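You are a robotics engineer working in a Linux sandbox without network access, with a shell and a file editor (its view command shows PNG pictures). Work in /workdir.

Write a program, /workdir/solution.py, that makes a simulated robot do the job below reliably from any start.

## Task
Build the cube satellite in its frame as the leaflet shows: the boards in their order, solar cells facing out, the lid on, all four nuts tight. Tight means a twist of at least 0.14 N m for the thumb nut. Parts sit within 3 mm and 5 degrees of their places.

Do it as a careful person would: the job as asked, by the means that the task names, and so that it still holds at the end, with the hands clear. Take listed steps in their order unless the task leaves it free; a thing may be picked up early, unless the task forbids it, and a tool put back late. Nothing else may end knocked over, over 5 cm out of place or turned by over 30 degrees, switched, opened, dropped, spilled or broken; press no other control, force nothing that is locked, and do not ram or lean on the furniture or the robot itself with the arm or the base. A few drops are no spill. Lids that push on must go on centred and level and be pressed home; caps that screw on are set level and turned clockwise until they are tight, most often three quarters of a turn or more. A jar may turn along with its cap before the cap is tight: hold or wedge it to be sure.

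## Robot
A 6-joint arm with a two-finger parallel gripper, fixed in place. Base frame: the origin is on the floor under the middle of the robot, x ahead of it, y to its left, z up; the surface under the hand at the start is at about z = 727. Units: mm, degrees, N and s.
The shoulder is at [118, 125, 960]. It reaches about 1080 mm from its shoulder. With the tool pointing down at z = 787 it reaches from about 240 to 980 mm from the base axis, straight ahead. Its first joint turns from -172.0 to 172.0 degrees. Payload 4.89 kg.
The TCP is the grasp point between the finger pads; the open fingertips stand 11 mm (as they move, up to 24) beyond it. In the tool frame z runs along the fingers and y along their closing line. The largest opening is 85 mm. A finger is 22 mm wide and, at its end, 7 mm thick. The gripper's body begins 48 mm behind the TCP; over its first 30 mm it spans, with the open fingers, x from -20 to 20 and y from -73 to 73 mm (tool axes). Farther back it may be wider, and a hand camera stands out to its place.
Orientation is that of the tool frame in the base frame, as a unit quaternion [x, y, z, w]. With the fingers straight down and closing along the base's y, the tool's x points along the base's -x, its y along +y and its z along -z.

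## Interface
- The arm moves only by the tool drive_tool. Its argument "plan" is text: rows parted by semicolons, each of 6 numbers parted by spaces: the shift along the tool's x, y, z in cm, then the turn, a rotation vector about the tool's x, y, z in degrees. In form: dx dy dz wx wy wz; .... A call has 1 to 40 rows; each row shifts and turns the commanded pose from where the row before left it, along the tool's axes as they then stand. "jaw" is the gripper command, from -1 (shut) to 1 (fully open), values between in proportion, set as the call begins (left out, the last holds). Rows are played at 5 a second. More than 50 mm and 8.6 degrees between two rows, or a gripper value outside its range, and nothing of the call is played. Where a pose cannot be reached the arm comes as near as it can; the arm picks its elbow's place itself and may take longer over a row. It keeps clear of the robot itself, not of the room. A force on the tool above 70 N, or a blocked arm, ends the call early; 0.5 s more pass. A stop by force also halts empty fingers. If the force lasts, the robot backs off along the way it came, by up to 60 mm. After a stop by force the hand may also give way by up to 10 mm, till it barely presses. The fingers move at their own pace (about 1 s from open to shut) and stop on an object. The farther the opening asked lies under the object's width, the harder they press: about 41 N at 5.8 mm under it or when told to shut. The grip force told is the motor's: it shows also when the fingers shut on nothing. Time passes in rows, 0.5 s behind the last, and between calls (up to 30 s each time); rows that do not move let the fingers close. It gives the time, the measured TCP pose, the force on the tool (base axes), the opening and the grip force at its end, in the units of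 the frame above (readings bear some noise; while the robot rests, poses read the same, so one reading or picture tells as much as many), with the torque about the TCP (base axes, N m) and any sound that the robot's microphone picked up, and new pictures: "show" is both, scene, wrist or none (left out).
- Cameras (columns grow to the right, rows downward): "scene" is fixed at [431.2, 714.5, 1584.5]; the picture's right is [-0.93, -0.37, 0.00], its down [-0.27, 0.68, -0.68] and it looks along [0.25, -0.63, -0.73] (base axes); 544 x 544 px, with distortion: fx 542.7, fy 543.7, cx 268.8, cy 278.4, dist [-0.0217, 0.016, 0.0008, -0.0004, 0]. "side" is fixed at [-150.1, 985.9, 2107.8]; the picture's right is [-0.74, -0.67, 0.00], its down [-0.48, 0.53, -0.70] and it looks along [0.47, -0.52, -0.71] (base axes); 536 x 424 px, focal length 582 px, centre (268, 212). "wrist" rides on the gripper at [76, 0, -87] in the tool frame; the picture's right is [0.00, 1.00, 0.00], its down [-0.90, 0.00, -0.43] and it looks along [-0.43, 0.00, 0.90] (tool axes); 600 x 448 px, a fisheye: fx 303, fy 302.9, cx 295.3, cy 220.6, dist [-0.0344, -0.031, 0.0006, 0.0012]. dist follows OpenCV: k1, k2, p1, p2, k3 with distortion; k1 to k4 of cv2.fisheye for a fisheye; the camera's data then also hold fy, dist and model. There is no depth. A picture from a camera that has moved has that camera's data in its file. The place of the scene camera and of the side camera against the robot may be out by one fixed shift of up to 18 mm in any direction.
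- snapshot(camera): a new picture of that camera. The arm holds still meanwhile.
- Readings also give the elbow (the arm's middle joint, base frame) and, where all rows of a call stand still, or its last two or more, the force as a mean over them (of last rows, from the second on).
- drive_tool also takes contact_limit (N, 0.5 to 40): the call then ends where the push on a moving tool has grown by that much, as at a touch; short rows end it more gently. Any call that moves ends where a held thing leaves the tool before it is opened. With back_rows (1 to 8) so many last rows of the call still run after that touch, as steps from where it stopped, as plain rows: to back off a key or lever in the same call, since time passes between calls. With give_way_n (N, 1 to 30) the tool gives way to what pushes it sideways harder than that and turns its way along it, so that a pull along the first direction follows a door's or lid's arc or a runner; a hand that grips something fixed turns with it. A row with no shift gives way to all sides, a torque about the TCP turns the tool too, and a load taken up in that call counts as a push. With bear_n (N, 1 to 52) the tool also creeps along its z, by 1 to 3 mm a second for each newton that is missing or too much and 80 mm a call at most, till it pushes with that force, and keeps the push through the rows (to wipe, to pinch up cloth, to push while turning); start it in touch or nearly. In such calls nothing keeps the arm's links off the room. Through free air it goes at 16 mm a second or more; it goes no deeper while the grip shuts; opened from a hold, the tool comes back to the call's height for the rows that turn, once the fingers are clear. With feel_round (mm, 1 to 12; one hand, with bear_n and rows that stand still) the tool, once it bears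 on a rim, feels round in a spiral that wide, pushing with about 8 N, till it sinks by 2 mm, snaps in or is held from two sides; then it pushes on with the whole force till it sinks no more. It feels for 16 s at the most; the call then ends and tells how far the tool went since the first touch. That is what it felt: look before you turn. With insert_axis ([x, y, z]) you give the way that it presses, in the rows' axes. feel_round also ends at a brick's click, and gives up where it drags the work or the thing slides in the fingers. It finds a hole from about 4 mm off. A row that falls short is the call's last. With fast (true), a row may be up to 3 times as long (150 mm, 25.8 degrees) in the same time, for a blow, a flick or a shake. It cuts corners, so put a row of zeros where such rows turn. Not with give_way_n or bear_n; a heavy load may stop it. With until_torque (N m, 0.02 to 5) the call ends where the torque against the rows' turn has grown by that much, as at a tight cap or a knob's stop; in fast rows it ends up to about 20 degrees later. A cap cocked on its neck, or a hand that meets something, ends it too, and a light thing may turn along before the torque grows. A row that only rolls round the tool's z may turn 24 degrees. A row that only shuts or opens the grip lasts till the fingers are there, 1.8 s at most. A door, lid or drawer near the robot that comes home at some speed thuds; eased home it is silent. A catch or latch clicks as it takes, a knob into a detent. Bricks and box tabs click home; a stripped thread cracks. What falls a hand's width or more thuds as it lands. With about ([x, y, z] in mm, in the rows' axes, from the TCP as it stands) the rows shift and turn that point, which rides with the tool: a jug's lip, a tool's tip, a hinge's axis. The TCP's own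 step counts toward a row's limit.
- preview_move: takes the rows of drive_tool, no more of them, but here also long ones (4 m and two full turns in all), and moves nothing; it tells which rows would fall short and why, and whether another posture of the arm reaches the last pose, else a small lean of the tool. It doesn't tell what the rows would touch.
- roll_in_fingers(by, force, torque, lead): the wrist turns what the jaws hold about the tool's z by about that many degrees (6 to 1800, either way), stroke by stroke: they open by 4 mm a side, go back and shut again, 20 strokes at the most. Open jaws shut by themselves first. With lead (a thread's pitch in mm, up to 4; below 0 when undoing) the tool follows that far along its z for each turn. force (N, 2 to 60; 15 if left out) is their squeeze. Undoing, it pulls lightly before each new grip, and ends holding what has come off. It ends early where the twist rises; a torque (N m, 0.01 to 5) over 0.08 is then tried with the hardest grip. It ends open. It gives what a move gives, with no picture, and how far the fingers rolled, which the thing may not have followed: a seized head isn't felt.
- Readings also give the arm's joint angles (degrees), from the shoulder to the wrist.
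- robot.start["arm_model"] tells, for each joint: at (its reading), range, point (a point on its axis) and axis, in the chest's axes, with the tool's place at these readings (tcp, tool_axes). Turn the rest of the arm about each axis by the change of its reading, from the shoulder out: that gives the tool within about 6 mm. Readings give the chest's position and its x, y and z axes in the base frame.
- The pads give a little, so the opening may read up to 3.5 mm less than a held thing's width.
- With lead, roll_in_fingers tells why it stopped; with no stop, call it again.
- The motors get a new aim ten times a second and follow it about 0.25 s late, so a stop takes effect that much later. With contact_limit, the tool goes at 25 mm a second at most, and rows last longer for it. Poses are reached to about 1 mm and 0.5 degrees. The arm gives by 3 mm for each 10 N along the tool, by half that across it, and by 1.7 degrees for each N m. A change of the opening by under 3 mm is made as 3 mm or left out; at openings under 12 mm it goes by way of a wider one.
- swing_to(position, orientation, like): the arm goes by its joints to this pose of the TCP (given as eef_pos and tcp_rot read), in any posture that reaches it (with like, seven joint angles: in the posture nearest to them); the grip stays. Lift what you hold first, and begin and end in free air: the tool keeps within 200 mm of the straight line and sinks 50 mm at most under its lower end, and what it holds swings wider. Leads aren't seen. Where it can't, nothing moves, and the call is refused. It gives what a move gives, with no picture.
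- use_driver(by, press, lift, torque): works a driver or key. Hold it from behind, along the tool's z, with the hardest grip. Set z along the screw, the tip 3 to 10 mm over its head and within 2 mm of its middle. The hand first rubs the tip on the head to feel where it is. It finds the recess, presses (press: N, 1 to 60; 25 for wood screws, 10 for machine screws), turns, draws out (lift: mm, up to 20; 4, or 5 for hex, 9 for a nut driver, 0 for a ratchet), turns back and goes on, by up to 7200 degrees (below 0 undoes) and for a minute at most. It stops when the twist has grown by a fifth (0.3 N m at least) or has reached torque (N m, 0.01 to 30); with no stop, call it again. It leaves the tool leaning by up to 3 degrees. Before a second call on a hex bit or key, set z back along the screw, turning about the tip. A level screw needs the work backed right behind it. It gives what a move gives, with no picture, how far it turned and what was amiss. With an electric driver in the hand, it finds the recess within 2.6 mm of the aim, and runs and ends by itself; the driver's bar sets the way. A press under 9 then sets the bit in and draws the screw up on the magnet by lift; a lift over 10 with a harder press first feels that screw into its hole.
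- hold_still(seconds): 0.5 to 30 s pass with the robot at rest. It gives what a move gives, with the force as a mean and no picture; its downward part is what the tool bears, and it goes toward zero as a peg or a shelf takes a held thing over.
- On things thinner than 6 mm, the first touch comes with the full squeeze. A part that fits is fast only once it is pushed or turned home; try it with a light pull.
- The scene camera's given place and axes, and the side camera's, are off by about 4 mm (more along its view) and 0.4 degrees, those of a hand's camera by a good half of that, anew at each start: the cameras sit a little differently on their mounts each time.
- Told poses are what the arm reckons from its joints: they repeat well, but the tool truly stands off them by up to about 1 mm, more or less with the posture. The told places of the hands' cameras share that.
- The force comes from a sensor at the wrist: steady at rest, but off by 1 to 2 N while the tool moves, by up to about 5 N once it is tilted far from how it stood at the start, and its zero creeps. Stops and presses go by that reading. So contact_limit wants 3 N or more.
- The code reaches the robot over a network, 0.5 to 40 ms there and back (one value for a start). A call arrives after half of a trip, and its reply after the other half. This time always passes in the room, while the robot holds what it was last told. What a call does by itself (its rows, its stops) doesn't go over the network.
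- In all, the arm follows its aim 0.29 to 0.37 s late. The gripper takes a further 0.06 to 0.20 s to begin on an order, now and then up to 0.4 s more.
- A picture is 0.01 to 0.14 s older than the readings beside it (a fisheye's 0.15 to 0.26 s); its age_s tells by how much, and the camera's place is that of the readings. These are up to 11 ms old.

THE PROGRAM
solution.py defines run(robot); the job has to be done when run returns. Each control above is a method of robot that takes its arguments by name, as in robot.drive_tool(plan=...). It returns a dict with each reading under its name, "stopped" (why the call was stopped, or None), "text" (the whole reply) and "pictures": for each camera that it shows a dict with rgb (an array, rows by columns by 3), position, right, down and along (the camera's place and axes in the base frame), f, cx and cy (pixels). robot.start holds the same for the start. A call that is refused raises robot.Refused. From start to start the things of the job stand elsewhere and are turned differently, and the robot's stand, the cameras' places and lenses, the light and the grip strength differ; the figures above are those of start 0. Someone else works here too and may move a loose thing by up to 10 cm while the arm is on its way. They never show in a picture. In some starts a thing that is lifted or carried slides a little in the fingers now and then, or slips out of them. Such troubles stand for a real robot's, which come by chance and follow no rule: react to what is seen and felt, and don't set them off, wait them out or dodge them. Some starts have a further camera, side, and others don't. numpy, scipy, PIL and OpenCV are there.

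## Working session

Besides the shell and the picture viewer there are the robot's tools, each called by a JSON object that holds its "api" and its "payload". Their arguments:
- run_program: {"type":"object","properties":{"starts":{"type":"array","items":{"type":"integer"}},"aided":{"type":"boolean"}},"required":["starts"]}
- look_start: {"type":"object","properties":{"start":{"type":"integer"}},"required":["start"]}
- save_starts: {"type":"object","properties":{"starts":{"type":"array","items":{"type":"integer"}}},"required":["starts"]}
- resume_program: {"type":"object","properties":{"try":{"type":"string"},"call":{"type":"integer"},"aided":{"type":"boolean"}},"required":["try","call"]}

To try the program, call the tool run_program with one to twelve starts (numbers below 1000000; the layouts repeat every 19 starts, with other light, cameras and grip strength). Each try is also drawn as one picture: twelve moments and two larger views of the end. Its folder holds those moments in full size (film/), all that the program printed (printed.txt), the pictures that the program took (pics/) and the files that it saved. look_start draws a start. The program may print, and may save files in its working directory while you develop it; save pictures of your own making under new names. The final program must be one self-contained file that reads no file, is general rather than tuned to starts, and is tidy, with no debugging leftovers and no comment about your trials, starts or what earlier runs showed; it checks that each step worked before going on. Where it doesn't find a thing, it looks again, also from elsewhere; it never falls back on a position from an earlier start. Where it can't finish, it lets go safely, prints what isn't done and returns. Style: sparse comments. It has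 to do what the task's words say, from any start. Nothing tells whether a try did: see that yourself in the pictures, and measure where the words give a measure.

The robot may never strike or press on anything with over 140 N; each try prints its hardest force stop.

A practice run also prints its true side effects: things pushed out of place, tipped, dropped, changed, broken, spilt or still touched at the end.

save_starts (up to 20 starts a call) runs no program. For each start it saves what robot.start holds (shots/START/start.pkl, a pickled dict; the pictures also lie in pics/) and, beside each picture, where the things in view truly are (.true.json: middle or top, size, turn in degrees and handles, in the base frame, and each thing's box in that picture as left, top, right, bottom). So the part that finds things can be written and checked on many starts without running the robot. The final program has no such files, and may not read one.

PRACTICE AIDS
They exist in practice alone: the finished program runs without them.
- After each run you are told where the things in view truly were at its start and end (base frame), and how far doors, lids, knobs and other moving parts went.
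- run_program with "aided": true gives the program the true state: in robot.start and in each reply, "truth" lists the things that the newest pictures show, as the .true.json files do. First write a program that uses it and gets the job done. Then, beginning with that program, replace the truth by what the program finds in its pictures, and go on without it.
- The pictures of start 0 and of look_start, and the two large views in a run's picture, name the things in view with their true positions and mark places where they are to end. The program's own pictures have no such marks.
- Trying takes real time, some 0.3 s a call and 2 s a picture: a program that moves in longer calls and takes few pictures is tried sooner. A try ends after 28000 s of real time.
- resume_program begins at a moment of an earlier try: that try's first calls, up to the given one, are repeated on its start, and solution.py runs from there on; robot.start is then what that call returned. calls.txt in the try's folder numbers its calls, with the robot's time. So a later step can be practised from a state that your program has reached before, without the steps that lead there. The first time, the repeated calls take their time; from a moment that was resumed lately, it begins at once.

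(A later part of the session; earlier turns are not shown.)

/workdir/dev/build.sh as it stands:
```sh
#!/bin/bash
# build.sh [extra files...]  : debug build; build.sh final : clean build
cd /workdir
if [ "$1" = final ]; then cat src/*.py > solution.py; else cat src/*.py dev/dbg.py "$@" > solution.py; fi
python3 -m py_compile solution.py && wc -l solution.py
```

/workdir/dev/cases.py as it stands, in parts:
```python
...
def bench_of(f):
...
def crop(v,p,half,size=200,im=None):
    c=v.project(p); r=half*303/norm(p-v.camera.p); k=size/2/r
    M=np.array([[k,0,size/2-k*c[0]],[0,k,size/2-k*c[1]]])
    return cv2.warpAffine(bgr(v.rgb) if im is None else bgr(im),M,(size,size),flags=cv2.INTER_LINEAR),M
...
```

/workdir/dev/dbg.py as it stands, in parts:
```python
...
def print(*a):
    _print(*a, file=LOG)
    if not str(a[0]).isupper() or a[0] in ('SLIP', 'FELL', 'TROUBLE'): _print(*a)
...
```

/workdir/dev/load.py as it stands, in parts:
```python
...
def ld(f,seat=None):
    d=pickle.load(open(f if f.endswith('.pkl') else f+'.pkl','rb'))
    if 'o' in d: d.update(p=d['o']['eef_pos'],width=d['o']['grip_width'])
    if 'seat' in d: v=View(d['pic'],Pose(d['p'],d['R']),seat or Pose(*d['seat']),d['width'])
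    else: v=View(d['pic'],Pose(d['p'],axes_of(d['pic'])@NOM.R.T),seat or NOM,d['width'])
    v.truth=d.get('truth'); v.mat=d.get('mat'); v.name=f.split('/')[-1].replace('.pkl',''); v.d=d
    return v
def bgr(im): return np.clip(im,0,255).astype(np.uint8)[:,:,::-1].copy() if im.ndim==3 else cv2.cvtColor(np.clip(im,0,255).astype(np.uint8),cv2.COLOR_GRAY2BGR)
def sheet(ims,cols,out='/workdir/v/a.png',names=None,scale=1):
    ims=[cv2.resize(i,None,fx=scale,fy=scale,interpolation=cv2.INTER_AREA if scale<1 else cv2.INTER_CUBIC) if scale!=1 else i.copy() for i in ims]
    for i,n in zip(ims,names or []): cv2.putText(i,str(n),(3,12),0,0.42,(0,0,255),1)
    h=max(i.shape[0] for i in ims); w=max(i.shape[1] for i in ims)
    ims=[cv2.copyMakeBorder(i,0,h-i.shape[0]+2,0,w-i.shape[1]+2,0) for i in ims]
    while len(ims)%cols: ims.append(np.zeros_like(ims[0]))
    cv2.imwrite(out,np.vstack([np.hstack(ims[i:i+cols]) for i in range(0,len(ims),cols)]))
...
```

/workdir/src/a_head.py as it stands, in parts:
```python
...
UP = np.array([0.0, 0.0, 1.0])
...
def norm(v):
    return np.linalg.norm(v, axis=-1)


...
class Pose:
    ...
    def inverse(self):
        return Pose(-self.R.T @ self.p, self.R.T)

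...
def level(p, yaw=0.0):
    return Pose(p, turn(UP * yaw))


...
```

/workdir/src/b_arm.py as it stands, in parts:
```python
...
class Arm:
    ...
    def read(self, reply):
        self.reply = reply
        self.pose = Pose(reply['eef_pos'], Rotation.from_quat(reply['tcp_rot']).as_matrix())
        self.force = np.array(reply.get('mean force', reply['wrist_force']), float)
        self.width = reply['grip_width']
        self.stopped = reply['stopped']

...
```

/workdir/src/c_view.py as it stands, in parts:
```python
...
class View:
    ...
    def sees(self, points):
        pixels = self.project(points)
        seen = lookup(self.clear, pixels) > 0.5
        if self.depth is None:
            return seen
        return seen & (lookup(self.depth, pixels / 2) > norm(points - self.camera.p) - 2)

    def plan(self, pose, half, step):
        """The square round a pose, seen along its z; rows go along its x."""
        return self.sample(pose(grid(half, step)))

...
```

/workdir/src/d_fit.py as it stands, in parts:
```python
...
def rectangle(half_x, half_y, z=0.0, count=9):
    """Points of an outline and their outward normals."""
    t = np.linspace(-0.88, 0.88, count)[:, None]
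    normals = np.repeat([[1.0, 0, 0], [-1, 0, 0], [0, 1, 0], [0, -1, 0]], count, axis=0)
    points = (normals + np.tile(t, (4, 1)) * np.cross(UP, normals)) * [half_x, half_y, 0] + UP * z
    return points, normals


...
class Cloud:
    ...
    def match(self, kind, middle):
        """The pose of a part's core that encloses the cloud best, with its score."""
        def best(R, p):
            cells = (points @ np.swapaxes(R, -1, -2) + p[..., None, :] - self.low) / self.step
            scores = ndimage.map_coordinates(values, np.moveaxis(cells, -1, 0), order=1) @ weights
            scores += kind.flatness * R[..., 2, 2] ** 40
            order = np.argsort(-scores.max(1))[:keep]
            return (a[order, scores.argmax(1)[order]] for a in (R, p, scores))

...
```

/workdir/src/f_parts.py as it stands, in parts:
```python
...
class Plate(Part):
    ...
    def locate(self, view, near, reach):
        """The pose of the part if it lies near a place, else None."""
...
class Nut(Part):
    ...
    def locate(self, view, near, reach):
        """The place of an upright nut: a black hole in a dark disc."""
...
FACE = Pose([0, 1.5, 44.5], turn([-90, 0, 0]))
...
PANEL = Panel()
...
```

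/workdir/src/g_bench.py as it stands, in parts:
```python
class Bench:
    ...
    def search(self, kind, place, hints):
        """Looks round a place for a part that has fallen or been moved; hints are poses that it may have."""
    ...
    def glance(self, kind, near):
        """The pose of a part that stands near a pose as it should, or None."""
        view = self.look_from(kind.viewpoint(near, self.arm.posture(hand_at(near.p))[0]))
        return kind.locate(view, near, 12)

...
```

View /workdir/runs/044_start7/film.png

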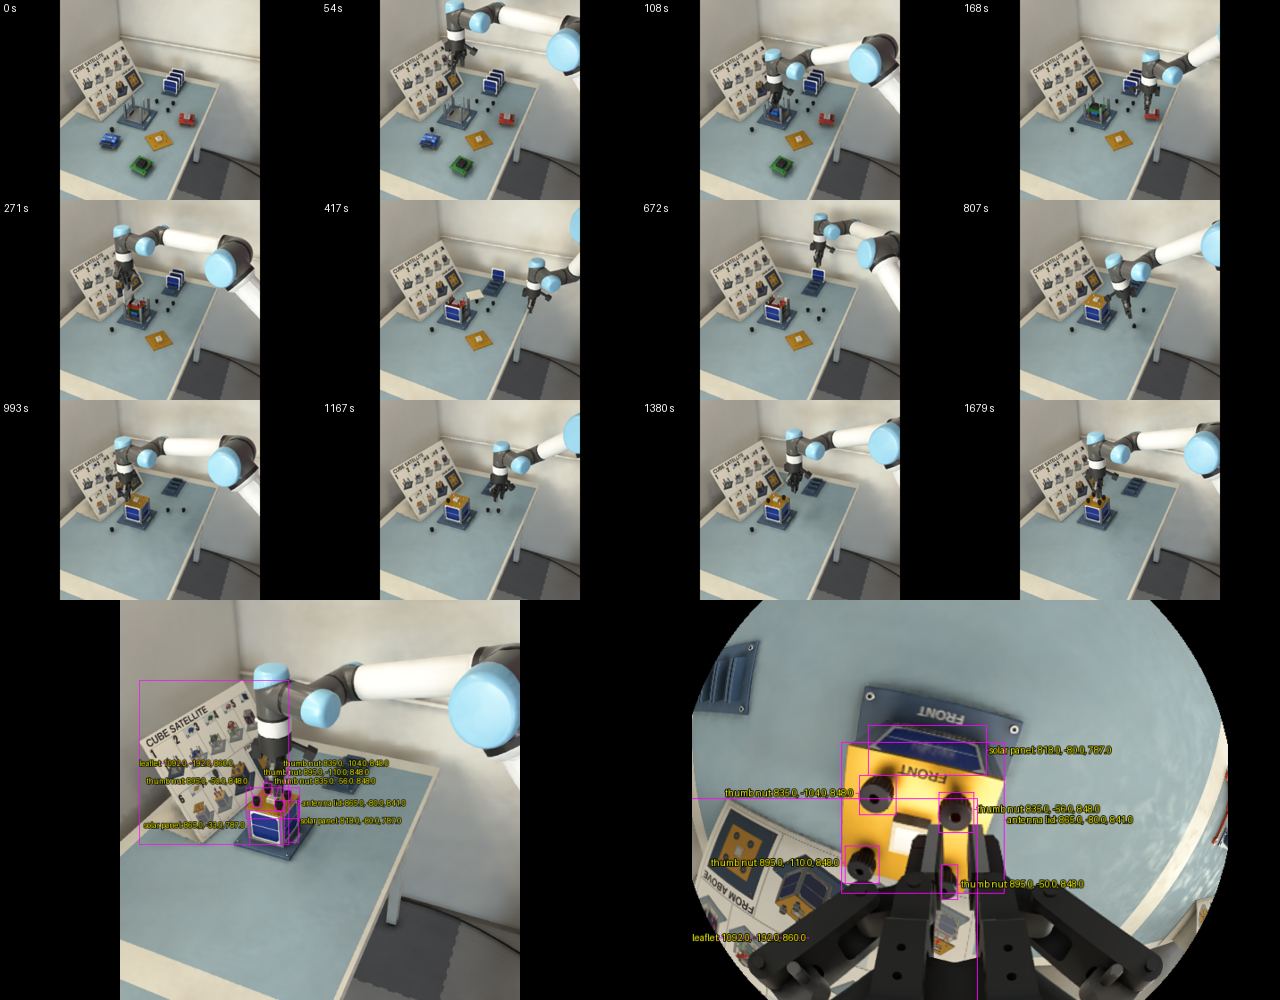

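```bash
cd /workdir; for r in 044_start7 044_start8; do python dev/ev.py $r "Trouble: the .* board" 0 8 12 | grep -v "^STRAY" | cut -c1-170; echo; done
```

```text
153 press_home>lower [865.3 -79.7 831.3] a [-0.3 -0.1 -0.1] F [-0.7 -0.1 0.5] w 0.0 g 25.6 @ 4: touch
155 press_home [865.3 -79.7 831.2] a [-0.3 -0.2 -0.1] F [-4.7 1. 16.5] w 0.0 g 25.0 
156 press_home [865.5 -79.7 846.2] a [0.1 -0. -0.1] F [-0.2 -0.1 -0.2] w 11.9 g 0.0 
STEP 2 radio board 156.2
STEP 2 156.2
FOUND radio board [-252.3  -63.9   23. ] 0 -167 
GRIP None 40 [ 0.  0. 50.] 180
172 pick>lower [612.8 -144.2 785.5] a [0. -0.2 -167.7] F [-0.8 0.4 1.2] w 58.3 g 0.0 @ 12: touch
Trouble: the fingers don't get to the radio board.
173 recover>let_go>grip [612.8 -144.2 785.5] a [0. -0.2 -167.7] F [-0.5 -0.1 0.1] w 68.3 g 0.1 
174 recover>let_go [612.6 -143.8 830.4] a [0. -0.2 -167.7] F [-0.1 0.5 -0.5] w 68.3 g 0.0 
EXAMINE radio board 0.75 [-263.3 -115.3   24.8] 1 033_examine_round
FOUND radio board [-263.3 -115.3   22.9] 0 -165 fallen
GRIP None 40 [ 0.  0. 50.] 180
216 pick>lower [601.9 -194.1 776.2] a [-0.5 0.1 -164.9] F [-0.5 -0.1 -0.4] w 58.3 g 0.1 
218 pick>grip [601.9 -194.2 776.4] a [-0.5 0.1 -164.9] F [-0.8 0.1 1.6] w 40.0 g 34.5 
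   HELD radio board true-believed (tool axes) [-0.4  0.1 -0.2] yaw -90.0 0.0 tilt 0
229 enter>lower [865.6 -79.9 893.7] a [0.2 -0. 0.] F [-0.4 -0.4 -0.4] w 40.0 g 34.1 
OFFSET enter [ 0.5  0.1 53.1] 0.2
230 enter>engaged [865.4 -78.5 893.3] a [-0.5 0.1 -0.1] F [-1.2 -3.8 -0.2] w 40.0 g 33.6 

142 press_home [764.4 120.4 809.6] a [-0.2 -0.1 0.] F [-3.4 -0.2 16.] w 0.0 g 22.2 
144 press_home [764.6 120.5 825.2] a [-0.2 -0.2 0.] F [1. 0. -0.1] w 12.2 g 0.1 
STEP 1 computer board 143.8
STEP 1 143.8
FOUND computer board [-162.5  267.4   23. ] 0 -5 
GRIP None 38 [ 0.  0. 50.] 180
156 pick>lower [601.9 387.5 775.9] a [0.1 0.2 -4.9] F [0.8 0.2 0.5] w 56.3 g 0.0 
158 pick>grip [601.9 387.5 775.9] a [0.1 0.2 -4.9] F [0.8 0.1 0.8] w 0.0 g 23.8 
Trouble: the computer board isn't gripped right.
159 recover>let_go>grip [601.9 387.5 775.9] a [0.1 0.2 -4.9] F [0.9 0.2 0.8] w 24.0 g 0.1 
161 recover>let_go [602.1 387.7 820.6] a [0.1 0.2 -4.9] F [-0.1 0.2 0.2] w 24.0 g 0.0 
EXAMINE computer board 0.62 [-196.5  184.    24.5] 1 032_examine_round
FOUND computer board [-196.8  185.2   23.4] 0 -11 fallen
GRIP None 38 [ 0.  0. 50.] 180
209 pick>lower [567.8 305.7 776.6] a [-0.3 0.3 -10.6] F [0.3 0.2 0.5] w 56.0 g 0.0 
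211 pick>grip [567.7 305.7 776.6] a [-0.3 0.3 -10.6] F [0.5 -0.2 0.7] w 38.1 g 32.0 
   HELD computer board true-believed (tool axes) [-0.1  0.  -0.2] yaw -90.0 -0.4 tilt 1
221 enter>lower [764.5 120. 892.9] a [0.1 0.3 0.1] F [1.1 -0.1 0.] w 38.1 g 31.6 
OFFSET enter [-0.2  0.  76.7] 0.2
223 enter>engaged [764.6 121.1 893.2] a [-0.2 0.2 -0.] F [0.9 -3.2 0.3] w 38.1 g 31.9 
```

```bash
cd /workdir && cat > dev/mode.py <<'E'
SEED, ROWS = 11, (2, 13)
MODE = lambda rng: [0, 1, 2, 7]
E
dev/build.sh dev/mode.py dev/drops.py
```

```text
2012 solution.py
```

{"api": "run_program", "payload": {"starts": [0,3,11,12,14,15,16,17], "aided": true}}

```text
start 0: the program ran to its end; ended at 1164 s after 696 calls; force stops 0; side effects: none; picture: runs/045_start0/film.png
truly, at the start (base frame, mm): battery board middle [793.0, 205.0, 749.0], turned 92.0 degrees; computer board middle [755.0, 470.0, 747.0], turned -34.0 degrees; radio board middle [597.0, 307.0, 746.0], turned -148.0 degrees; solar panel middle [735.0, -205.0, 776.0], turned -180.0 degrees; solar panel middle [735.0, -251.0, 776.0], turned -180.0 degrees; solar panel middle [735.0, -299.0, 776.0], turned 180.0 degrees; solar panel middle [735.0, -345.0, 776.0], turned -180.0 degrees; antenna lid middle [610.0, -39.0, 735.0], turned -123.0 degrees; thumb nut middle [739.0, 305.0, 738.0], turned 60.0 degrees; thumb nut middle [630.0, 96.0, 738.0], turned 106.0 degrees; thumb nut middle [636.0, 210.0, 738.0], turned -179.0 degrees; thumb nut middle [784.0, -90.0, 738.0], turned -90.0 degrees
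truly, at the end (base frame, mm): battery board middle [815.0, 70.0, 765.0], turned -90.0 degrees; computer board middle [815.0, 70.0, 787.0], turned -90.0 degrees; radio board middle [815.0, 70.0, 810.0], turned -90.0 degrees; solar panel middle [861.0, 70.0, 787.0], turned 90.0 degrees; solar panel middle [816.0, 117.0, 787.0], turned 180.0 degrees; solar panel middle [815.0, 24.0, 787.0], turned -180.0 degrees; solar panel middle [769.0, 70.0, 787.0], turned -90.0 degrees; antenna lid middle [815.0, 69.0, 841.0], turned -90.0 degrees; thumb nut middle [759.0, 433.0, 737.0], turned 65.0 degrees; thumb nut middle [630.0, 96.0, 738.0], turned 106.0 degrees; thumb nut middle [636.0, 210.0, 738.0], turned -179.0 degrees; thumb nut middle [606.0, -250.0, 738.0], turned -105.0 degrees; leaflet middle [1008.0, 77.0, 860.0], turned -87.0 degrees
FELL battery board [([-174.0, 307.0, 24.0], 2)]
Trouble: dropped on purpose.
FELL computer board [([-7.0, 193.0, 21.0], 0)]
Trouble: dropped on purpose.
FELL radio board [([-54.0, 203.0, 20.0], 180)]
Trouble: dropped on purpose.
Trouble: a part slipped out of the fingers.
FELL lid [([-204.0, -64.0, 9.0], 0)]
Trouble: dropped on purpose.
All done.

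start 3: the program ran to its end; ended at 808 s after 432 calls; force stops 0; side effects: none; picture: runs/045_start3/film.png
truly, at the start (base frame, mm): battery board middle [973.0, 321.0, 749.0], turned -38.0 degrees; computer board middle [843.0, 372.0, 747.0], turned 96.0 degrees; radio board middle [615.0, 247.0, 746.0], turned 130.0 degrees; solar panel middle [785.0, -205.0, 776.0], turned -180.0 degrees; solar panel middle [785.0, -251.0, 776.0], turned -180.0 degrees; solar panel middle [785.0, -299.0, 776.0], turned 180.0 degrees; solar panel middle [785.0, -345.0, 776.0], turned -180.0 degrees; antenna lid middle [664.0, -57.0, 735.0], turned -7.0 degrees; thumb nut middle [713.0, 293.0, 738.0], turned 143.0 degrees; thumb nut middle [894.0, 210.0, 738.0], turned -119.0 degrees; thumb nut middle [706.0, 164.0, 738.0], turned 147.0 degrees; thumb nut middle [787.0, 190.0, 738.0], turned 145.0 degrees
truly, at the end (base frame, mm): battery board middle [865.0, 70.0, 765.0], turned -90.0 degrees; computer board middle [865.0, 70.0, 787.0], turned -90.0 degrees; radio board middle [865.0, 70.0, 810.0], turned -90.0 degrees; solar panel middle [911.0, 70.0, 787.0], turned 90.0 degrees; solar panel middle [865.0, 116.0, 787.0], turned 180.0 degrees; solar panel middle [865.0, 23.0, 787.0], turned 0.0 degrees; solar panel middle [818.0, 69.0, 787.0], turned -90.0 degrees; antenna lid middle [865.0, 69.0, 841.0], turned -90.0 degrees; thumb nut middle [713.0, 293.0, 738.0], turned 143.0 degrees; thumb nut middle [894.0, 210.0, 738.0], turned -119.0 degrees; thumb nut middle [701.0, 225.0, 737.0], turned 106.0 degrees; thumb nut middle [787.0, 192.0, 738.0], turned 145.0 degrees; leaflet middle [1075.0, -43.0, 860.0], turned -93.0 degrees
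Trouble: the battery board isn't gripped right.
FELL battery board [([122.0, 142.0, 22.0], 0)]
Trouble: dropped on purpose.
FELL computer board [([-0.0, 306.0, 20.0], 0)]
Trouble: dropped on purpose.
FELL radio board [([-109.0, 80.0, 24.0], 9)]
Trouble: dropped on purpose.
FELL lid [([-143.0, -91.0, 14.0], 6)]
Trouble: dropped on purpose.
All done.

start 11: the program ran to its end; ended at 786 s after 415 calls; force stops 0; side effects: none; picture: runs/045_start11/film.png
truly, at the start (base frame, mm): battery board middle [814.0, 173.0, 749.0], turned -38.0 degrees; computer board middle [865.0, 329.0, 747.0], turned 62.0 degrees; radio board middle [655.0, 85.0, 746.0], turned 108.0 degrees; solar panel middle [785.0, -305.0, 776.0], turned -180.0 degrees; solar panel middle [785.0, -351.0, 776.0], turned -180.0 degrees; solar panel middle [785.0, -399.0, 776.0], turned 180.0 degrees; solar panel middle [785.0, -445.0, 776.0], turned -180.0 degrees; antenna lid middle [806.0, -199.0, 735.0], turned 94.0 degrees; thumb nut middle [742.0, 290.0, 738.0], turned 40.0 degrees; thumb nut middle [694.0, -174.0, 738.0], turned 173.0 degrees; thumb nut middle [572.0, 199.0, 738.0], turned -65.0 degrees; thumb nut middle [691.0, -123.0, 738.0], turned 173.0 degrees
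truly, at the end (base frame, mm): battery board middle [865.0, -29.0, 765.0], turned -90.0 degrees; computer board middle [865.0, -30.0, 787.0], turned -90.0 degrees; radio board middle [866.0, -30.0, 810.0], turned -90.0 degrees; solar panel middle [911.0, -31.0, 787.0], turned 90.0 degrees; solar panel middle [866.0, 16.0, 787.0], turned -180.0 degrees; solar panel middle [865.0, -77.0, 787.0], turned 0.0 degrees; solar panel middle [818.0, -30.0, 787.0], turned -90.0 degrees; antenna lid middle [865.0, -31.0, 841.0], turned -90.0 degrees; thumb nut middle [742.0, 290.0, 738.0], turned 40.0 degrees; thumb nut middle [694.0, -174.0, 738.0], turned 173.0 degrees; thumb nut middle [572.0, 199.0, 738.0], turned -65.0 degrees; thumb nut middle [691.0, -123.0, 738.0], turned 173.0 degrees; leaflet middle [1072.0, 106.0, 860.0], turned -92.0 degrees
Trouble: a part slipped out of the fingers.
FELL battery board [([-35.0, 152.0, 23.0], 0)]
Trouble: dropped on purpose.
FELL computer board [([-1.0, 322.0, 21.0], 0)]
Trouble: dropped on purpose.
Trouble: the computer board isn't gripped right.
FELL radio board [([-167.0, 120.0, 20.0], 0)]
Trouble: dropped on purpose.
FELL lid [([-41.0, -128.0, 15.0], 5)]
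Trouble: dropped on purpose.
All done.

start 12: the program ran to its end; ended at 710 s after 394 calls; force stops 0; side effects: none; picture: runs/045_start12/film.png
truly, at the start (base frame, mm): battery board middle [534.0, 206.0, 749.0], turned -135.0 degrees; computer board middle [636.0, 405.0, 747.0], turned -95.0 degrees; radio board middle [772.0, 128.0, 746.0], turned -169.0 degrees; solar panel middle [685.0, -305.0, 776.0], turned -180.0 degrees; solar panel middle [685.0, -351.0, 776.0], turned -180.0 degrees; solar panel middle [685.0, -399.0, 776.0], turned 180.0 degrees; solar panel middle [685.0, -445.0, 776.0], turned -180.0 degrees; antenna lid middle [579.0, -179.0, 735.0], turned 102.0 degrees; thumb nut middle [688.0, 205.0, 738.0], turned 90.0 degrees; thumb nut middle [657.0, 153.0, 738.0], turned 149.0 degrees; thumb nut middle [603.0, -42.0, 738.0], turned -25.0 degrees; thumb nut middle [852.0, -185.0, 738.0], turned 165.0 degrees
truly, at the end (base frame, mm): battery board middle [765.0, -30.0, 765.0], turned -90.0 degrees; computer board middle [766.0, -30.0, 787.0], turned -90.0 degrees; radio board middle [766.0, -30.0, 810.0], turned -90.0 degrees; solar panel middle [812.0, -31.0, 787.0], turned 90.0 degrees; solar panel middle [765.0, 16.0, 787.0], turned 180.0 degrees; solar panel middle [765.0, -77.0, 787.0], turned 0.0 degrees; solar panel middle [718.0, -30.0, 787.0], turned -90.0 degrees; antenna lid middle [765.0, -30.0, 841.0], turned -90.0 degrees; thumb nut middle [688.0, 205.0, 738.0], turned 90.0 degrees; thumb nut middle [657.0, 153.0, 738.0], turned 149.0 degrees; thumb nut middle [586.0, -81.0, 738.0], turned -22.0 degrees; thumb nut middle [852.0, -185.0, 738.0], turned 165.0 degrees; leaflet middle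 [984.0, 98.0, 860.0], turned -81.0 degrees
FELL battery board [([-198.0, 6.0, 22.0], 180)]
Trouble: dropped on purpose.
FELL computer board [([-121.0, 452.0, 20.0], 0)]
Trouble: dropped on purpose.
FELL radio board [([2.0, 7.0, 112.0], 23)]
Trouble: dropped on purpose.
FELL lid [([-178.0, -142.0, 8.0], 0)]
Trouble: dropped on purpose.
All done.

start 14: the program ran to its end; ended at 656 s after 364 calls; force stops 0; side effects: none; picture: runs/045_start14/film.png
truly, at the start (base frame, mm): battery board middle [840.0, 159.0, 749.0], turned 103.0 degrees; computer board middle [703.0, 280.0, 747.0], turned -8.0 degrees; radio board middle [684.0, 63.0, 746.0], turned -14.0 degrees; solar panel middle [785.0, -305.0, 776.0], turned -180.0 degrees; solar panel middle [785.0, -351.0, 776.0], turned -180.0 degrees; solar panel middle [785.0, -399.0, 776.0], turned 180.0 degrees; solar panel middle [785.0, -445.0, 776.0], turned -180.0 degrees; antenna lid middle [834.0, -193.0, 735.0], turned 72.0 degrees; thumb nut middle [726.0, -189.0, 738.0], turned -12.0 degrees; thumb nut middle [623.0, -51.0, 738.0], turned 1.0 degrees; thumb nut middle [949.0, -378.0, 738.0], turned -47.0 degrees; thumb nut middle [670.0, -240.0, 738.0], turned 126.0 degrees
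truly, at the end (base frame, mm): battery board middle [866.0, -30.0, 765.0], turned -90.0 degrees; computer board middle [865.0, -30.0, 787.0], turned -90.0 degrees; radio board middle [865.0, -30.0, 810.0], turned -90.0 degrees; solar panel middle [911.0, -30.0, 787.0], turned 90.0 degrees; solar panel middle [865.0, 17.0, 787.0], turned -180.0 degrees; solar panel middle [818.0, -31.0, 787.0], turned -90.0 degrees; antenna lid middle [865.0, -30.0, 841.0], turned -90.0 degrees; thumb nut middle [726.0, -189.0, 738.0], turned -12.0 degrees; thumb nut middle [623.0, -51.0, 738.0], turned 1.0 degrees; thumb nut middle [949.0, -378.0, 738.0], turned -47.0 degrees; thumb nut middle [670.0, -240.0, 738.0], turned 126.0 degrees; leaflet middle [1069.0, 40.0, 860.0], turned -85.0 degrees
FELL battery board [([-6.0, 139.0, 22.0], 0)]
Trouble: dropped on purpose.
FELL computer board [([-187.0, 268.0, 20.0], 0)]
Trouble: dropped on purpose.
FELL radio board [([-181.0, 85.0, 19.0], 0)]
Trouble: dropped on purpose.
FELL lid [([-153.0, -262.0, 33.0], 3)]
Trouble: dropped on purpose.
All done.

start 15: the program ran to its end; ended at 732 s after 408 calls; force stops 0; side effects: none; picture: runs/045_start15/film.png
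truly, at the start (base frame, mm): battery board middle [761.0, 397.0, 749.0], turned -1.0 degrees; computer board middle [824.0, 244.0, 747.0], turned -99.0 degrees; radio board middle [689.0, 79.0, 746.0], turned -33.0 degrees; solar panel middle [835.0, -205.0, 776.0], turned 180.0 degrees; solar panel middle [835.0, -251.0, 776.0], turned 180.0 degrees; solar panel middle [835.0, -299.0, 776.0], turned 180.0 degrees; solar panel middle [835.0, -345.0, 776.0], turned 180.0 degrees; antenna lid middle [733.0, -73.0, 735.0], turned 105.0 degrees; thumb nut middle [969.0, 207.0, 738.0], turned -121.0 degrees; thumb nut middle [883.0, -89.0, 738.0], turned 76.0 degrees; thumb nut middle [740.0, 225.0, 738.0], turned 58.0 degrees; thumb nut middle [968.0, 282.0, 738.0], turned -98.0 degrees
truly, at the end (base frame, mm): battery board middle [915.0, 69.0, 765.0], turned -90.0 degrees; computer board middle [916.0, 69.0, 787.0], turned -90.0 degrees; radio board middle [915.0, 70.0, 810.0], turned -90.0 degrees; solar panel middle [961.0, 69.0, 787.0], turned 90.0 degrees; solar panel middle [916.0, 116.0, 787.0], turned 180.0 degrees; solar panel middle [915.0, 23.0, 787.0], turned 0.0 degrees; solar panel middle [869.0, 69.0, 787.0], turned -90.0 degrees; antenna lid middle [916.0, 69.0, 841.0], turned -90.0 degrees; thumb nut middle [969.0, 207.0, 738.0], turned -121.0 degrees; thumb nut middle [883.0, -89.0, 738.0], turned 76.0 degrees; thumb nut middle [740.0, 225.0, 738.0], turned 58.0 degrees; thumb nut middle [968.0, 282.0, 738.0], turned -98.0 degrees; leaflet middle [1144.0, -5.0, 860.0], turned -96.0 degrees
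FELL battery board [([-4.0, 154.0, 22.0], 0)]
Trouble: dropped on purpose.
FELL computer board [([-168.0, 279.0, 20.0], 180)]
Trouble: dropped on purpose.
FELL radio board [([-191.0, 34.0, 19.0], 0)]
Trouble: dropped on purpose.
FELL lid [([-120.0, -93.0, 17.0], 10)]
Trouble: dropped on purpose.
All done.

start 16: the program ran to its end; ended at 1061 s after 586 calls; force stops 0; side effects: none; picture: runs/045_start16/film.png
truly, at the start (base frame, mm): battery board middle [645.0, 354.0, 749.0], turned -84.0 degrees; computer board middle [744.0, 497.0, 747.0], turned 159.0 degrees; radio board middle [772.0, 255.0, 746.0], turned -124.0 degrees; solar panel middle [735.0, -205.0, 776.0], turned 180.0 degrees; solar panel middle [735.0, -251.0, 776.0], turned 180.0 degrees; solar panel middle [735.0, -299.0, 776.0], turned 180.0 degrees; solar panel middle [735.0, -345.0, 776.0], turned 180.0 degrees; antenna lid middle [616.0, 48.0, 735.0], turned 16.0 degrees; thumb nut middle [923.0, 399.0, 738.0], turned -122.0 degrees; thumb nut middle [790.0, 360.0, 738.0], turned -138.0 degrees; thumb nut middle [723.0, -48.0, 738.0], turned -54.0 degrees; thumb nut middle [651.0, 186.0, 738.0], turned 61.0 degrees
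truly, at the end (base frame, mm): battery board middle [815.0, 70.0, 765.0], turned -90.0 degrees; computer board middle [816.0, 69.0, 787.0], turned -90.0 degrees; radio board middle [815.0, 70.0, 810.0], turned -90.0 degrees; solar panel middle [861.0, 70.0, 787.0], turned -90.0 degrees; solar panel middle [815.0, 116.0, 787.0], turned 180.0 degrees; solar panel middle [815.0, 23.0, 787.0], turned 0.0 degrees; solar panel middle [769.0, 69.0, 787.0], turned -90.0 degrees; antenna lid middle [815.0, 70.0, 841.0], turned -90.0 degrees; thumb nut middle [923.0, 399.0, 738.0], turned -122.0 degrees; thumb nut middle [790.0, 360.0, 738.0], turned -138.0 degrees; thumb nut middle [723.0, -48.0, 738.0], turned -54.0 degrees; thumb nut middle [651.0, 186.0, 738.0], turned 61.0 degrees; leaflet middle [1016.0, 140.0, 860.0], turned -98.0 degrees
FELL battery board [([-159.0, 273.0, 22.0], 0)]
Trouble: dropped on purpose.
Trouble: the computer board isn't gripped right.
FELL computer board [([-123.0, 322.0, 20.0], 0)]
Trouble: dropped on purpose.
FELL radio board [([-15.0, 1.0, 108.0], 131)]
Trouble: dropped on purpose.
Trouble: a part slipped out of the fingers.
FELL lid [([-73.0, -8.0, 70.0], 67)]
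Trouble: dropped on purpose.
Trouble: a part slipped out of the fingers.
All done.

start 17: the program ran to its end; ended at 955 s after 547 calls; force stops 0; side effects: none; picture: runs/045_start17/film.png
truly, at the start (base frame, mm): battery board middle [904.0, 166.0, 749.0], turned -85.0 degrees; computer board middle [960.0, 314.0, 747.0], turned 139.0 degrees; radio board middle [706.0, 116.0, 746.0], turned 102.0 degrees; solar panel middle [835.0, -305.0, 776.0], turned 180.0 degrees; solar panel middle [835.0, -351.0, 776.0], turned 180.0 degrees; solar panel middle [835.0, -399.0, 776.0], turned 180.0 degrees; solar panel middle [835.0, -445.0, 776.0], turned 180.0 degrees; antenna lid middle [747.0, -173.0, 735.0], turned -94.0 degrees; thumb nut middle [745.0, 288.0, 738.0], turned 21.0 degrees; thumb nut middle [738.0, -275.0, 738.0], turned -51.0 degrees; thumb nut middle [756.0, -410.0, 738.0], turned 109.0 degrees; thumb nut middle [782.0, 44.0, 738.0], turned 120.0 degrees
truly, at the end (base frame, mm): battery board middle [915.0, -30.0, 765.0], turned -90.0 degrees; computer board middle [916.0, -30.0, 787.0], turned -90.0 degrees; radio board middle [915.0, -30.0, 810.0], turned -90.0 degrees; solar panel middle [961.0, -30.0, 787.0], turned -90.0 degrees; solar panel middle [916.0, 16.0, 787.0], turned 180.0 degrees; solar panel middle [915.0, -77.0, 787.0], turned 0.0 degrees; solar panel middle [869.0, -30.0, 787.0], turned -90.0 degrees; antenna lid middle [915.0, -31.0, 841.0], turned -90.0 degrees; thumb nut middle [745.0, 288.0, 738.0], turned 21.0 degrees; thumb nut middle [738.0, -275.0, 738.0], turned -51.0 degrees; thumb nut middle [756.0, -410.0, 738.0], turned 109.0 degrees; thumb nut middle [783.0, 44.0, 738.0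], turned 120.0 degrees; leaflet middle [1116.0, 3.0, 860.0], turned -81.0 degrees
FELL battery board [([-56.0, 125.0, 22.0], 0)]
Trouble: dropped on purpose.
FELL computer board [([-89.0, 242.0, 20.0], 0)]
Trouble: dropped on purpose.
FELL radio board [([-184.0, 157.0, 19.0], 0)]
Trouble: dropped on purpose.
Trouble: a part slipped out of the fingers.
FELL lid [([-193.0, 109.0, 8.0], 0)]
Trouble: dropped on purpose.
All done.
```

```bash
cd /workdir && for r in 044_start7 045_start0 045_start16 045_start17; do echo == $r; python dev/ev.py $r "FOUND solar.*fallen|GRIP.* 3 |DRAG|slipped" all | cut -c1-150; done; ls runs/045_start17 | tr '\n' ' '
```

```text
== 044_start7
GRIP None 3 [ 0.  0. 88.] 180
GRIP None 3 [ 0.  0. 88.] 180
GRIP None 3 [ 0.  0. 88.] 180
Trouble: a part slipped out of the fingers.
FOUND solar panel [  -4.6 -222.     5.5] 176 -51 fallen
FOUND solar panel [  -4.6 -222.     5.4] 176 -51 fallen
FOUND solar panel [  -4.5 -222.1    5.6] 176 -51 fallen
DRAG [[-4.0, -222.0, 0.0], [-170.0, -200.0, 0.0]] 22 0 -135 60
FOUND solar panel [-174.9 -209.5    2.9] 180 -51 fallen
DRAG [[-175.0, -210.0, 0.0], [-320.0, -239.0, 0.0]] 16 0 144 60
FOUND solar panel [-319.1 -237.8    2.8] 180 -51 fallen
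GRIP None 3 [20.  0. 88.] 90
GRIP None 3 [ 0.  0. 78.] 180
== 045_start0
GRIP None 3 [ 0.  0. 88.] 180
GRIP None 3 [ 0.  0. 88.] 180
GRIP None 3 [ 0.  0. 88.] 180
Trouble: a part slipped out of the fingers.
FOUND solar panel [ -60.3 -314.1   29.8] 180 -5 fallen
FOUND solar panel [ -60.2 -314.2   29.8] 180 -5 fallen
FOUND solar panel [ -60.2 -314.2   29.7] 180 -5 fallen
DRAG [[-60.0, -314.0, 0.0], [20.0, -190.0, 0.0]] 22 0 150 60
FOUND solar panel [ -21.6 -309.3   18.5] 159 -1 fallen
DRAG [[-38.0, -309.0, 0.0], [24.0, -300.0, 0.0]] 7 0 166 60
FOUND solar panel [  -5.5 -312.3    5.9] 176 -1 fallen
DRAG [[-6.0, -312.0, 0.0], [-30.0, -170.0, 0.0]] 22 0 -178 60
FOUND solar panel [  13.9 -310.5    2.8] 180 -1 fallen
DRAG [[14.0, -310.0, 0.0], [-50.0, -170.0, 0.0]] 22 0 168 60
FOUND solar panel [ -49.5 -170.5    3.1] 180 -2 fallen
DRAG [[-50.0, -170.0, 0.0], [-320.0, -240.0, 0.0]] 28 0 161 60
FOUND solar panel [-316.4 -239.5    3.1] 180 -1 fallen
GRIP None 3 [47. -0. 81.] 90
GRIP None 3 [ 0.  0. 78.] 180
== 045_start16
GRIP None 3 [ 0.  0. 88.] 180
Trouble: a part slipped out of the fingers.
FOUND solar panel [ -27.9 -158.7    2.9] 180 -25 fallen
DRAG [[-28.0, -159.0, 0.0], [-230.0, -180.0, 0.0]] 22 0 132 60
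FOUND solar panel [-228.4 -179.5    2.6] 180 -24 fallen
DRAG [[-228.0, -180.0, 0.0], [-320.0, -180.0, 0.0]] 10 0 154 60
FOUND solar panel [-319.8 -178.9    2.6] 180 -24 fallen
GRIP None 3 [26.  0. 88.] 90
GRIP None 3 [ 0.  0. 88.] 180
GRIP None 3 [ 0.  0. 88.] 180
GRIP None 3 [ 0.  0. 78.] 180
Trouble: a part slipped out of the fingers.
== 045_start17
GRIP None 3 [ 0.  0. 88.] 180
Trouble: a part slipped out of the fingers.
FOUND solar panel [  10.9 -116.7    8.8] 174 -41 fallen
FOUND solar panel [  10.8 -116.6    8.9] 174 -41 fallen
DRAG [[11.0, -111.0, 0.0], [-31.0, -155.0, 0.0]] 7 0 -78 60
FOUND solar panel [   4.3 -141.5    2.8] 180 -41 fallen
DRAG [[4.0, -142.0, 0.0], [-211.0, -149.0, 0.0]] 22 0 160 60
FOUND solar panel [-209.4 -148.6    2.7] 180 -42 fallen
DRAG [[-209.0, -149.0, 0.0], [-320.0, -149.0, 0.0]] 12 0 153 60
FOUND solar panel [-320.  -147.3    2.7] 180 -42 fallen
GRIP None 3 [20.  0. 88.] 90
GRIP None 3 [ 0.  0. 88.] 180
GRIP None 3 [ 0.  0. 88.] 180
GRIP None 3 [ 0.  0. 78.] 180
001_find_frame.pkl 002_find_frame.pkl 003_measure_frame.pkl 004_measure_frame.pkl 005_measure_frame.pkl 006_measure_frame.pkl 007_measure_frame.pkl 008_measure_frame.pkl 009_measure_frame.pkl 010_measure_frame.pkl 011_measure_frame.pkl 012_survey.pkl 013_survey.pkl 014_survey.pkl 015_survey.pkl 016_survey.pkl 017_survey.pkl 018_glance.pkl 019_pick.pkl 020_search_round.pkl 021_search_round.pkl 022_search_round.pkl 023_search_round.pkl 024_examine_round.pkl 025_examine_round.pkl 026_examine_round.pkl 027_examine_round.pkl 028_enter.pkl 029_glance.pkl 030_pick.pkl 031_search_round.pkl 032_search_round.pkl 033_search_round.pkl 034_search_round.pkl 035_examine_round.pkl 036_examine_round.pkl 037_examine_round.pkl 038_examine_round.pkl 039_enter.pkl 040_glance.pkl 041_pick.pkl 042_search_round.pkl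 043_search_round.pkl 044_search_round.pkl 045_search_round.pkl 046_examine_round.pkl 047_examine_round.pkl 048_examine_round.pkl 049_examine_round.pkl 050_enter.pkl 051_glance.pkl 052_glance.pkl 053_search_round.pkl 054_search_round.pkl 055_search_round.pkl 056_search_round.pkl 057_examine_round.pkl 058_examine_round.pkl 059_examine_round.pkl 060_examine_round.pkl 061_glance.pkl 062_pick.pkl 063_examine_round.pkl 064_examine_round.pkl 065_examine_round.pkl 066_examine_round.pkl 067_examine_round.pkl 068_examine_round.pkl 069_examine_round.pkl 070_examine_round.pkl 071_examine_round.pkl 072_examine_round.pkl 073_examine_round.pkl 074_examine_round.pkl 075_examine_round.pkl 076_examine_round.pkl 077_examine_round.pkl 078_examine_round.pkl 079_glance.pkl 080_glance.pkl 081_glance.pkl 082_glance.pkl 083_pick.pkl 084_search_round.pkl 085_search_round.pkl 086_search_round.pkl 087_search_round.pkl 088_examine_round.pkl 089_examine_round.pkl 090_examine_round.pkl 091_examine_round.pkl 092_enter.pkl calls.txt film film.png log.txt pics printed.txt solution.py state0.pkl state1.pkl state2.pkl state3.pkl state4.pkl state5.pkl state6.pkl state7.pkl 
```

```bash
cd /workdir && cat > dev/t25.py <<'E'
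from cases import *
ims=[];names=[]
for r,side,first in (('045_start17',-90,79),('045_start16',-90,0),('045_start0',180,0),('044_start7',180,0)):
    fs=sorted(glob.glob(f'runs/{r}/[0-9]*.pkl')); best=[]
    n0=max(i for i,f in enumerate(fs) if 'glance' in f and ld(f).d['time']<1e9 and i<len(fs)) if False else 0
    import re
    L=open(f'runs/{r}/log.txt').read(); t0=float(re.search(r'STEP %d \S+ panel ([\d.]+)'%(4 if side==-90 else 6),L)[1])
    for f in fs:
        v=ld(f)
        if v.d['time']<t0: continue
        F=Pose(*v.d['frame']); P=F@level(UP*16,side)@Pose([0,46,0])@FACE
        c=P.inverse()(v.camera.p); cs=c[2]/norm(c)
        if v.sees(P(rectangle(40,40,0,3)[0])).mean()>0.7: best.append((cs/norm(c)**0.5,f,v,P))
    for s,f,v,P in sorted(best,key=lambda b:-b[0])[:2]:
        ims.append(crop(v,P.p,90,300)[0]); names.append(f[5:-4])
sheet(ims,4,names=names)
E
python dev/t25.py
```

```text
(no output)
```

View /workdir/v/a.png

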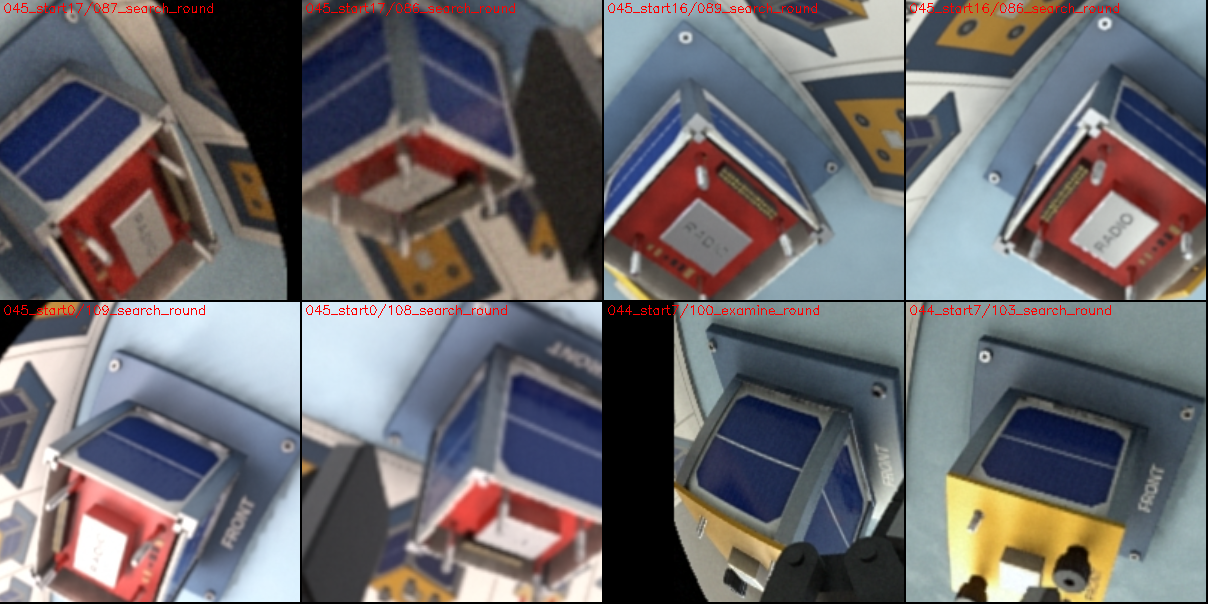

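```bash
cd /workdir && cat > dev/t25.py <<'E'
from cases import *
ims=[];names=[]
def face(v,P): 
    im=v.plan(P,50,0.25); return bgr(np.transpose(im,(1,0,2))*1.2)
for f,side in (('044_start7/100_examine_round',180),('044_start7/103_search_round',180),('045_start0/108_search_round',90)):
    v=ld('runs/'+f); F=Pose(*v.d['frame']); P=F@level(UP*16,side)@Pose([0,46,0])@FACE
    ims.append(face(v,P)); names.append(f)
for r in ('044_start7','045_start0','045_start16'):
    b=bench_of(f'runs/{r}/state3.pkl'); near=b.leads[PANEL][0]
    for f in sorted(glob.glob(f'runs/{r}/*glance.pkl')):
        v=ld(f)
        if norm((v.tool.p-near.p)[:2])<40:
            p=PANEL.locate(v,near,12); ims.append(face(v,p@FACE)); names.append(f[5:-4]); break
sheet(ims,3,names=names)
E
python dev/t25.py
```

```text
(no output)
```

View /workdir/v/a.png

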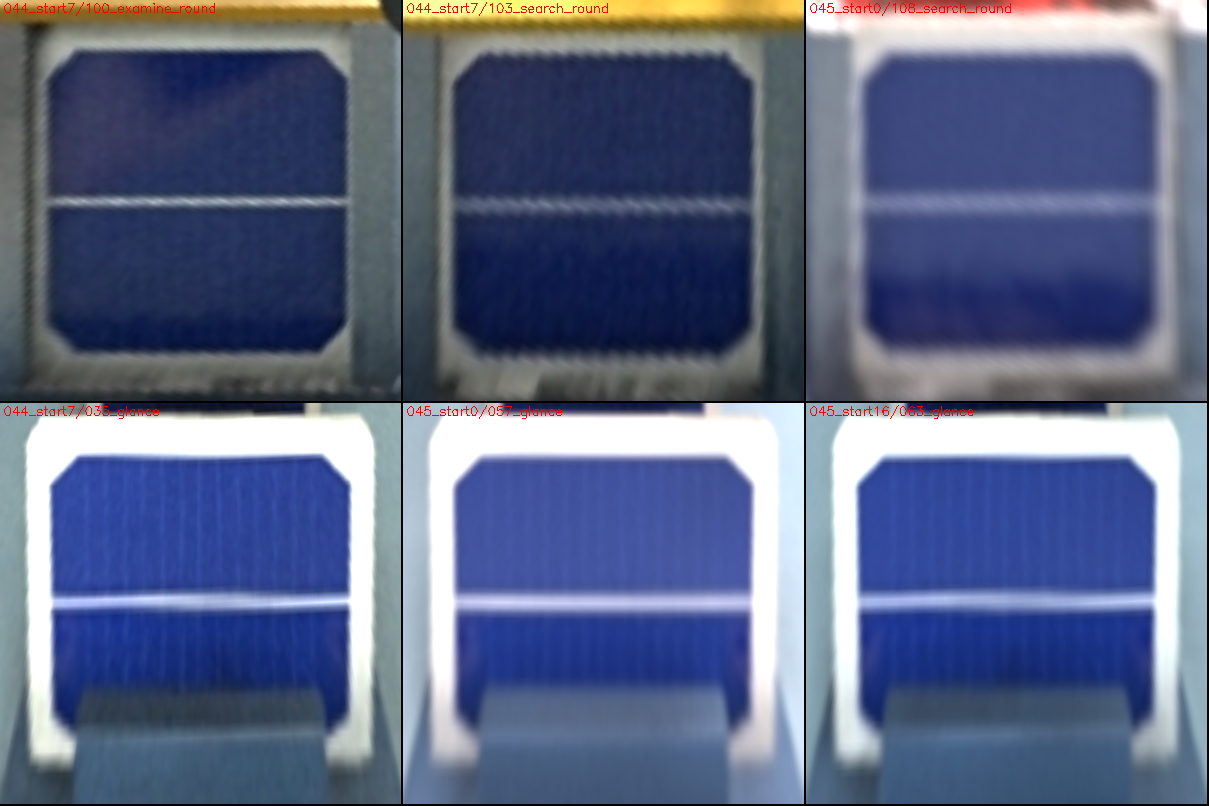

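```bash
cd /workdir && cat > dev/t26.py <<'E'
import glob,re,ast
for f in sorted(glob.glob('runs/0[2-4]*/log.txt')):
    L=[l for l in open(f) if l.startswith(('FOUND','DRAG'))]
    for a,d,b in zip(L,L[1:],L[2:]):
        if d.startswith('DRAG') and a.startswith('FOUND') and b.startswith('FOUND') and ('panel' in a or 'lid' in a):
            m=re.match(r'DRAG (\[\[.*\]\]) (\d+) (-?\d+) (-?\d+) ?(\d*)',d)
            if not m or abs(int(m[3]))<15: continue
            g=lambda s: re.search(r'\] (\d+) (-?\d+)',s).groups()
            try: (t0,y0),(t1,y1)=g(a),g(b)
            except: continue
            print(f[5:-8],a[6:11],m[1].replace('.0',''),m[2],'asked',m[3],'w',m[5],'tilt',t0,t1,'got',(int(y1)-int(y0)+90)%180-90)
E
python dev/t26.py | tail -40
```

```text
030_start6 solar [[64, -323, 0], [-322, 389, 0]] 146 asked -90 w  tilt 179 179 got 0
030_start6 solar [[64, -323, 0], [-322, 389, 0]] 146 asked -90 w  tilt 179 179 got 0
030_start6 solar [[64, -323, 0], [-322, 389, 0]] 146 asked -90 w  tilt 179 179 got 0
030_start6 solar [[64, -323, 0], [-322, 389, 0]] 146 asked -90 w  tilt 179 179 got 0
030_start6 solar [[64, -323, 0], [-322, 389, 0]] 146 asked -90 w  tilt 179 179 got 0
030_start6 solar [[64, -323, 0], [-322, 389, 0]] 146 asked -90 w  tilt 179 179 got 0
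030_start6 solar [[64, -323, 0], [-322, 389, 0]] 146 asked -90 w  tilt 179 179 got 0
030_start6 solar [[64, -323, 0], [-322, 389, 0]] 146 asked -90 w  tilt 179 179 got 0
032_start10 solar [[-194, -98, 0], [-320, -91, 0]] 14 asked 30 w 60 tilt 0 0 got 30
032_start6 solar [[-61, -185, 0], [-320, -150, 0]] 27 asked -20 w 60 tilt 180 180 got -20
032_start6 solar [[-89, -331, 0], [-320, -330, 0]] 24 asked -70 w 60 tilt 180 162 got 0
032_start6 solar [[-161, -331, 0], [-320, -330, 0]] 17 asked -90 w 60 tilt 177 180 got -78
032_start8 solar [[-58, -197, 0], [-320, -59, 0]] 29 asked -30 w 60 tilt 0 0 got -31
032_start8 solar [[-82, 184, 0], [-320, 301, 0]] 25 asked 80 w 60 tilt 0 0 got 79
032_start8 solar [[-98, 186, 0], [-320, 181, 0]] 23 asked 20 w 60 tilt 0 0 got 20
032_start8 solar [[-163, -144, 0], [-320, -59, 0]] 22 asked 80 w 60 tilt 177 180 got 78
036_start1 solar [[-139, -115, 0], [-320, -120, 0]] 19 asked 30 w 60 tilt 180 180 got 30
037_start1 solar [[35, -204, 0], [-170, -170, 0]] 22 asked -18 w 60 tilt 0 0 got -18
037_start1 solar [[-168, -169, 0], [-320, -180, 0]] 16 asked -20 w 60 tilt 0 0 got -19
037_start10 solar [[-55, -153, 0], [-320, -120, 0]] 28 asked -20 w 60 tilt 180 180 got -20
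037_start10 solar [[-213, -108, 0], [-320, -120, 0]] 12 asked 50 w 60 tilt 0 0 got 48
037_start13 solar [[-79, -126, 0], [-320, -89, 0]] 25 asked -20 w 60 tilt 180 180 got -22
037_start13 solar [[55, -339, 0], [-40, -170, 0]] 22 asked -15 w 60 tilt 180 180 got -15
037_start13 solar [[-39, -171, 0], [-320, -89, 0]] 29 asked -40 w 60 tilt 180 180 got -39
037_start16 solar [[-209, -178, 0], [-320, -179, 0]] 12 asked -20 w 60 tilt 180 180 got -19
037_start16 solar [[-139, -191, 0], [-320, -179, 0]] 19 asked -50 w 60 tilt 180 180 got -49
037_start16 solar [[-84, -331, 0], [-320, -329, 0]] 25 asked -30 w 60 tilt 180 163 got -1
037_start16 solar [[-157, -330, 0], [-320, -329, 0]] 17 asked -20 w 60 tilt 177 180 got 0
037_start16 solar [[-178, -330, 0], [-320, -329, 0]] 15 asked -20 w 60 tilt 180 180 got -20
037_start3 solar [[8, -149, 0], [-199, -208, 0]] 22 asked -18 w 60 tilt 180 180 got -18
037_start3 solar [[-159, -366, 0], [-319, -332, 0]] 17 asked -30 w 60 tilt 3 0 got 0
037_start3 solar [[-182, -355, 0], [-319, -332, 0]] 15 asked -30 w 60 tilt 0 0 got -30
037_start3 solar [[-149, -191, 0], [-320, -212, 0]] 18 asked -30 w 60 tilt 0 0 got -30
037_start3 solar [[-154, -206, 0], [-320, -212, 0]] 18 asked 30 w 60 tilt 180 180 got 30
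037_start6 solar [[-125, -194, 0], [-320, -181, 0]] 21 asked -30 w 60 tilt 176 180 got -1
037_start6 solar [[-163, -190, 0], [-320, -181, 0]] 17 asked -30 w 60 tilt 180 180 got -29
038_start3 solar [[-161, -362, 0], [-319, -332, 0]] 17 asked -50 w 60 tilt 4 0 got -1
038_start3 solar [[-176, -356, 0], [-319, -332, 0]] 15 asked -50 w 60 tilt 0 0 got -49
041_start41 solar [[-45, -133, 0], [-320, -209, 0]] 30 asked -30 w 60 tilt 180 180 got -29
043_start52 solar [[-104, -116, 0], [-320, -121, 0]] 23 asked 40 w 60 tilt 3 0 got 38
```

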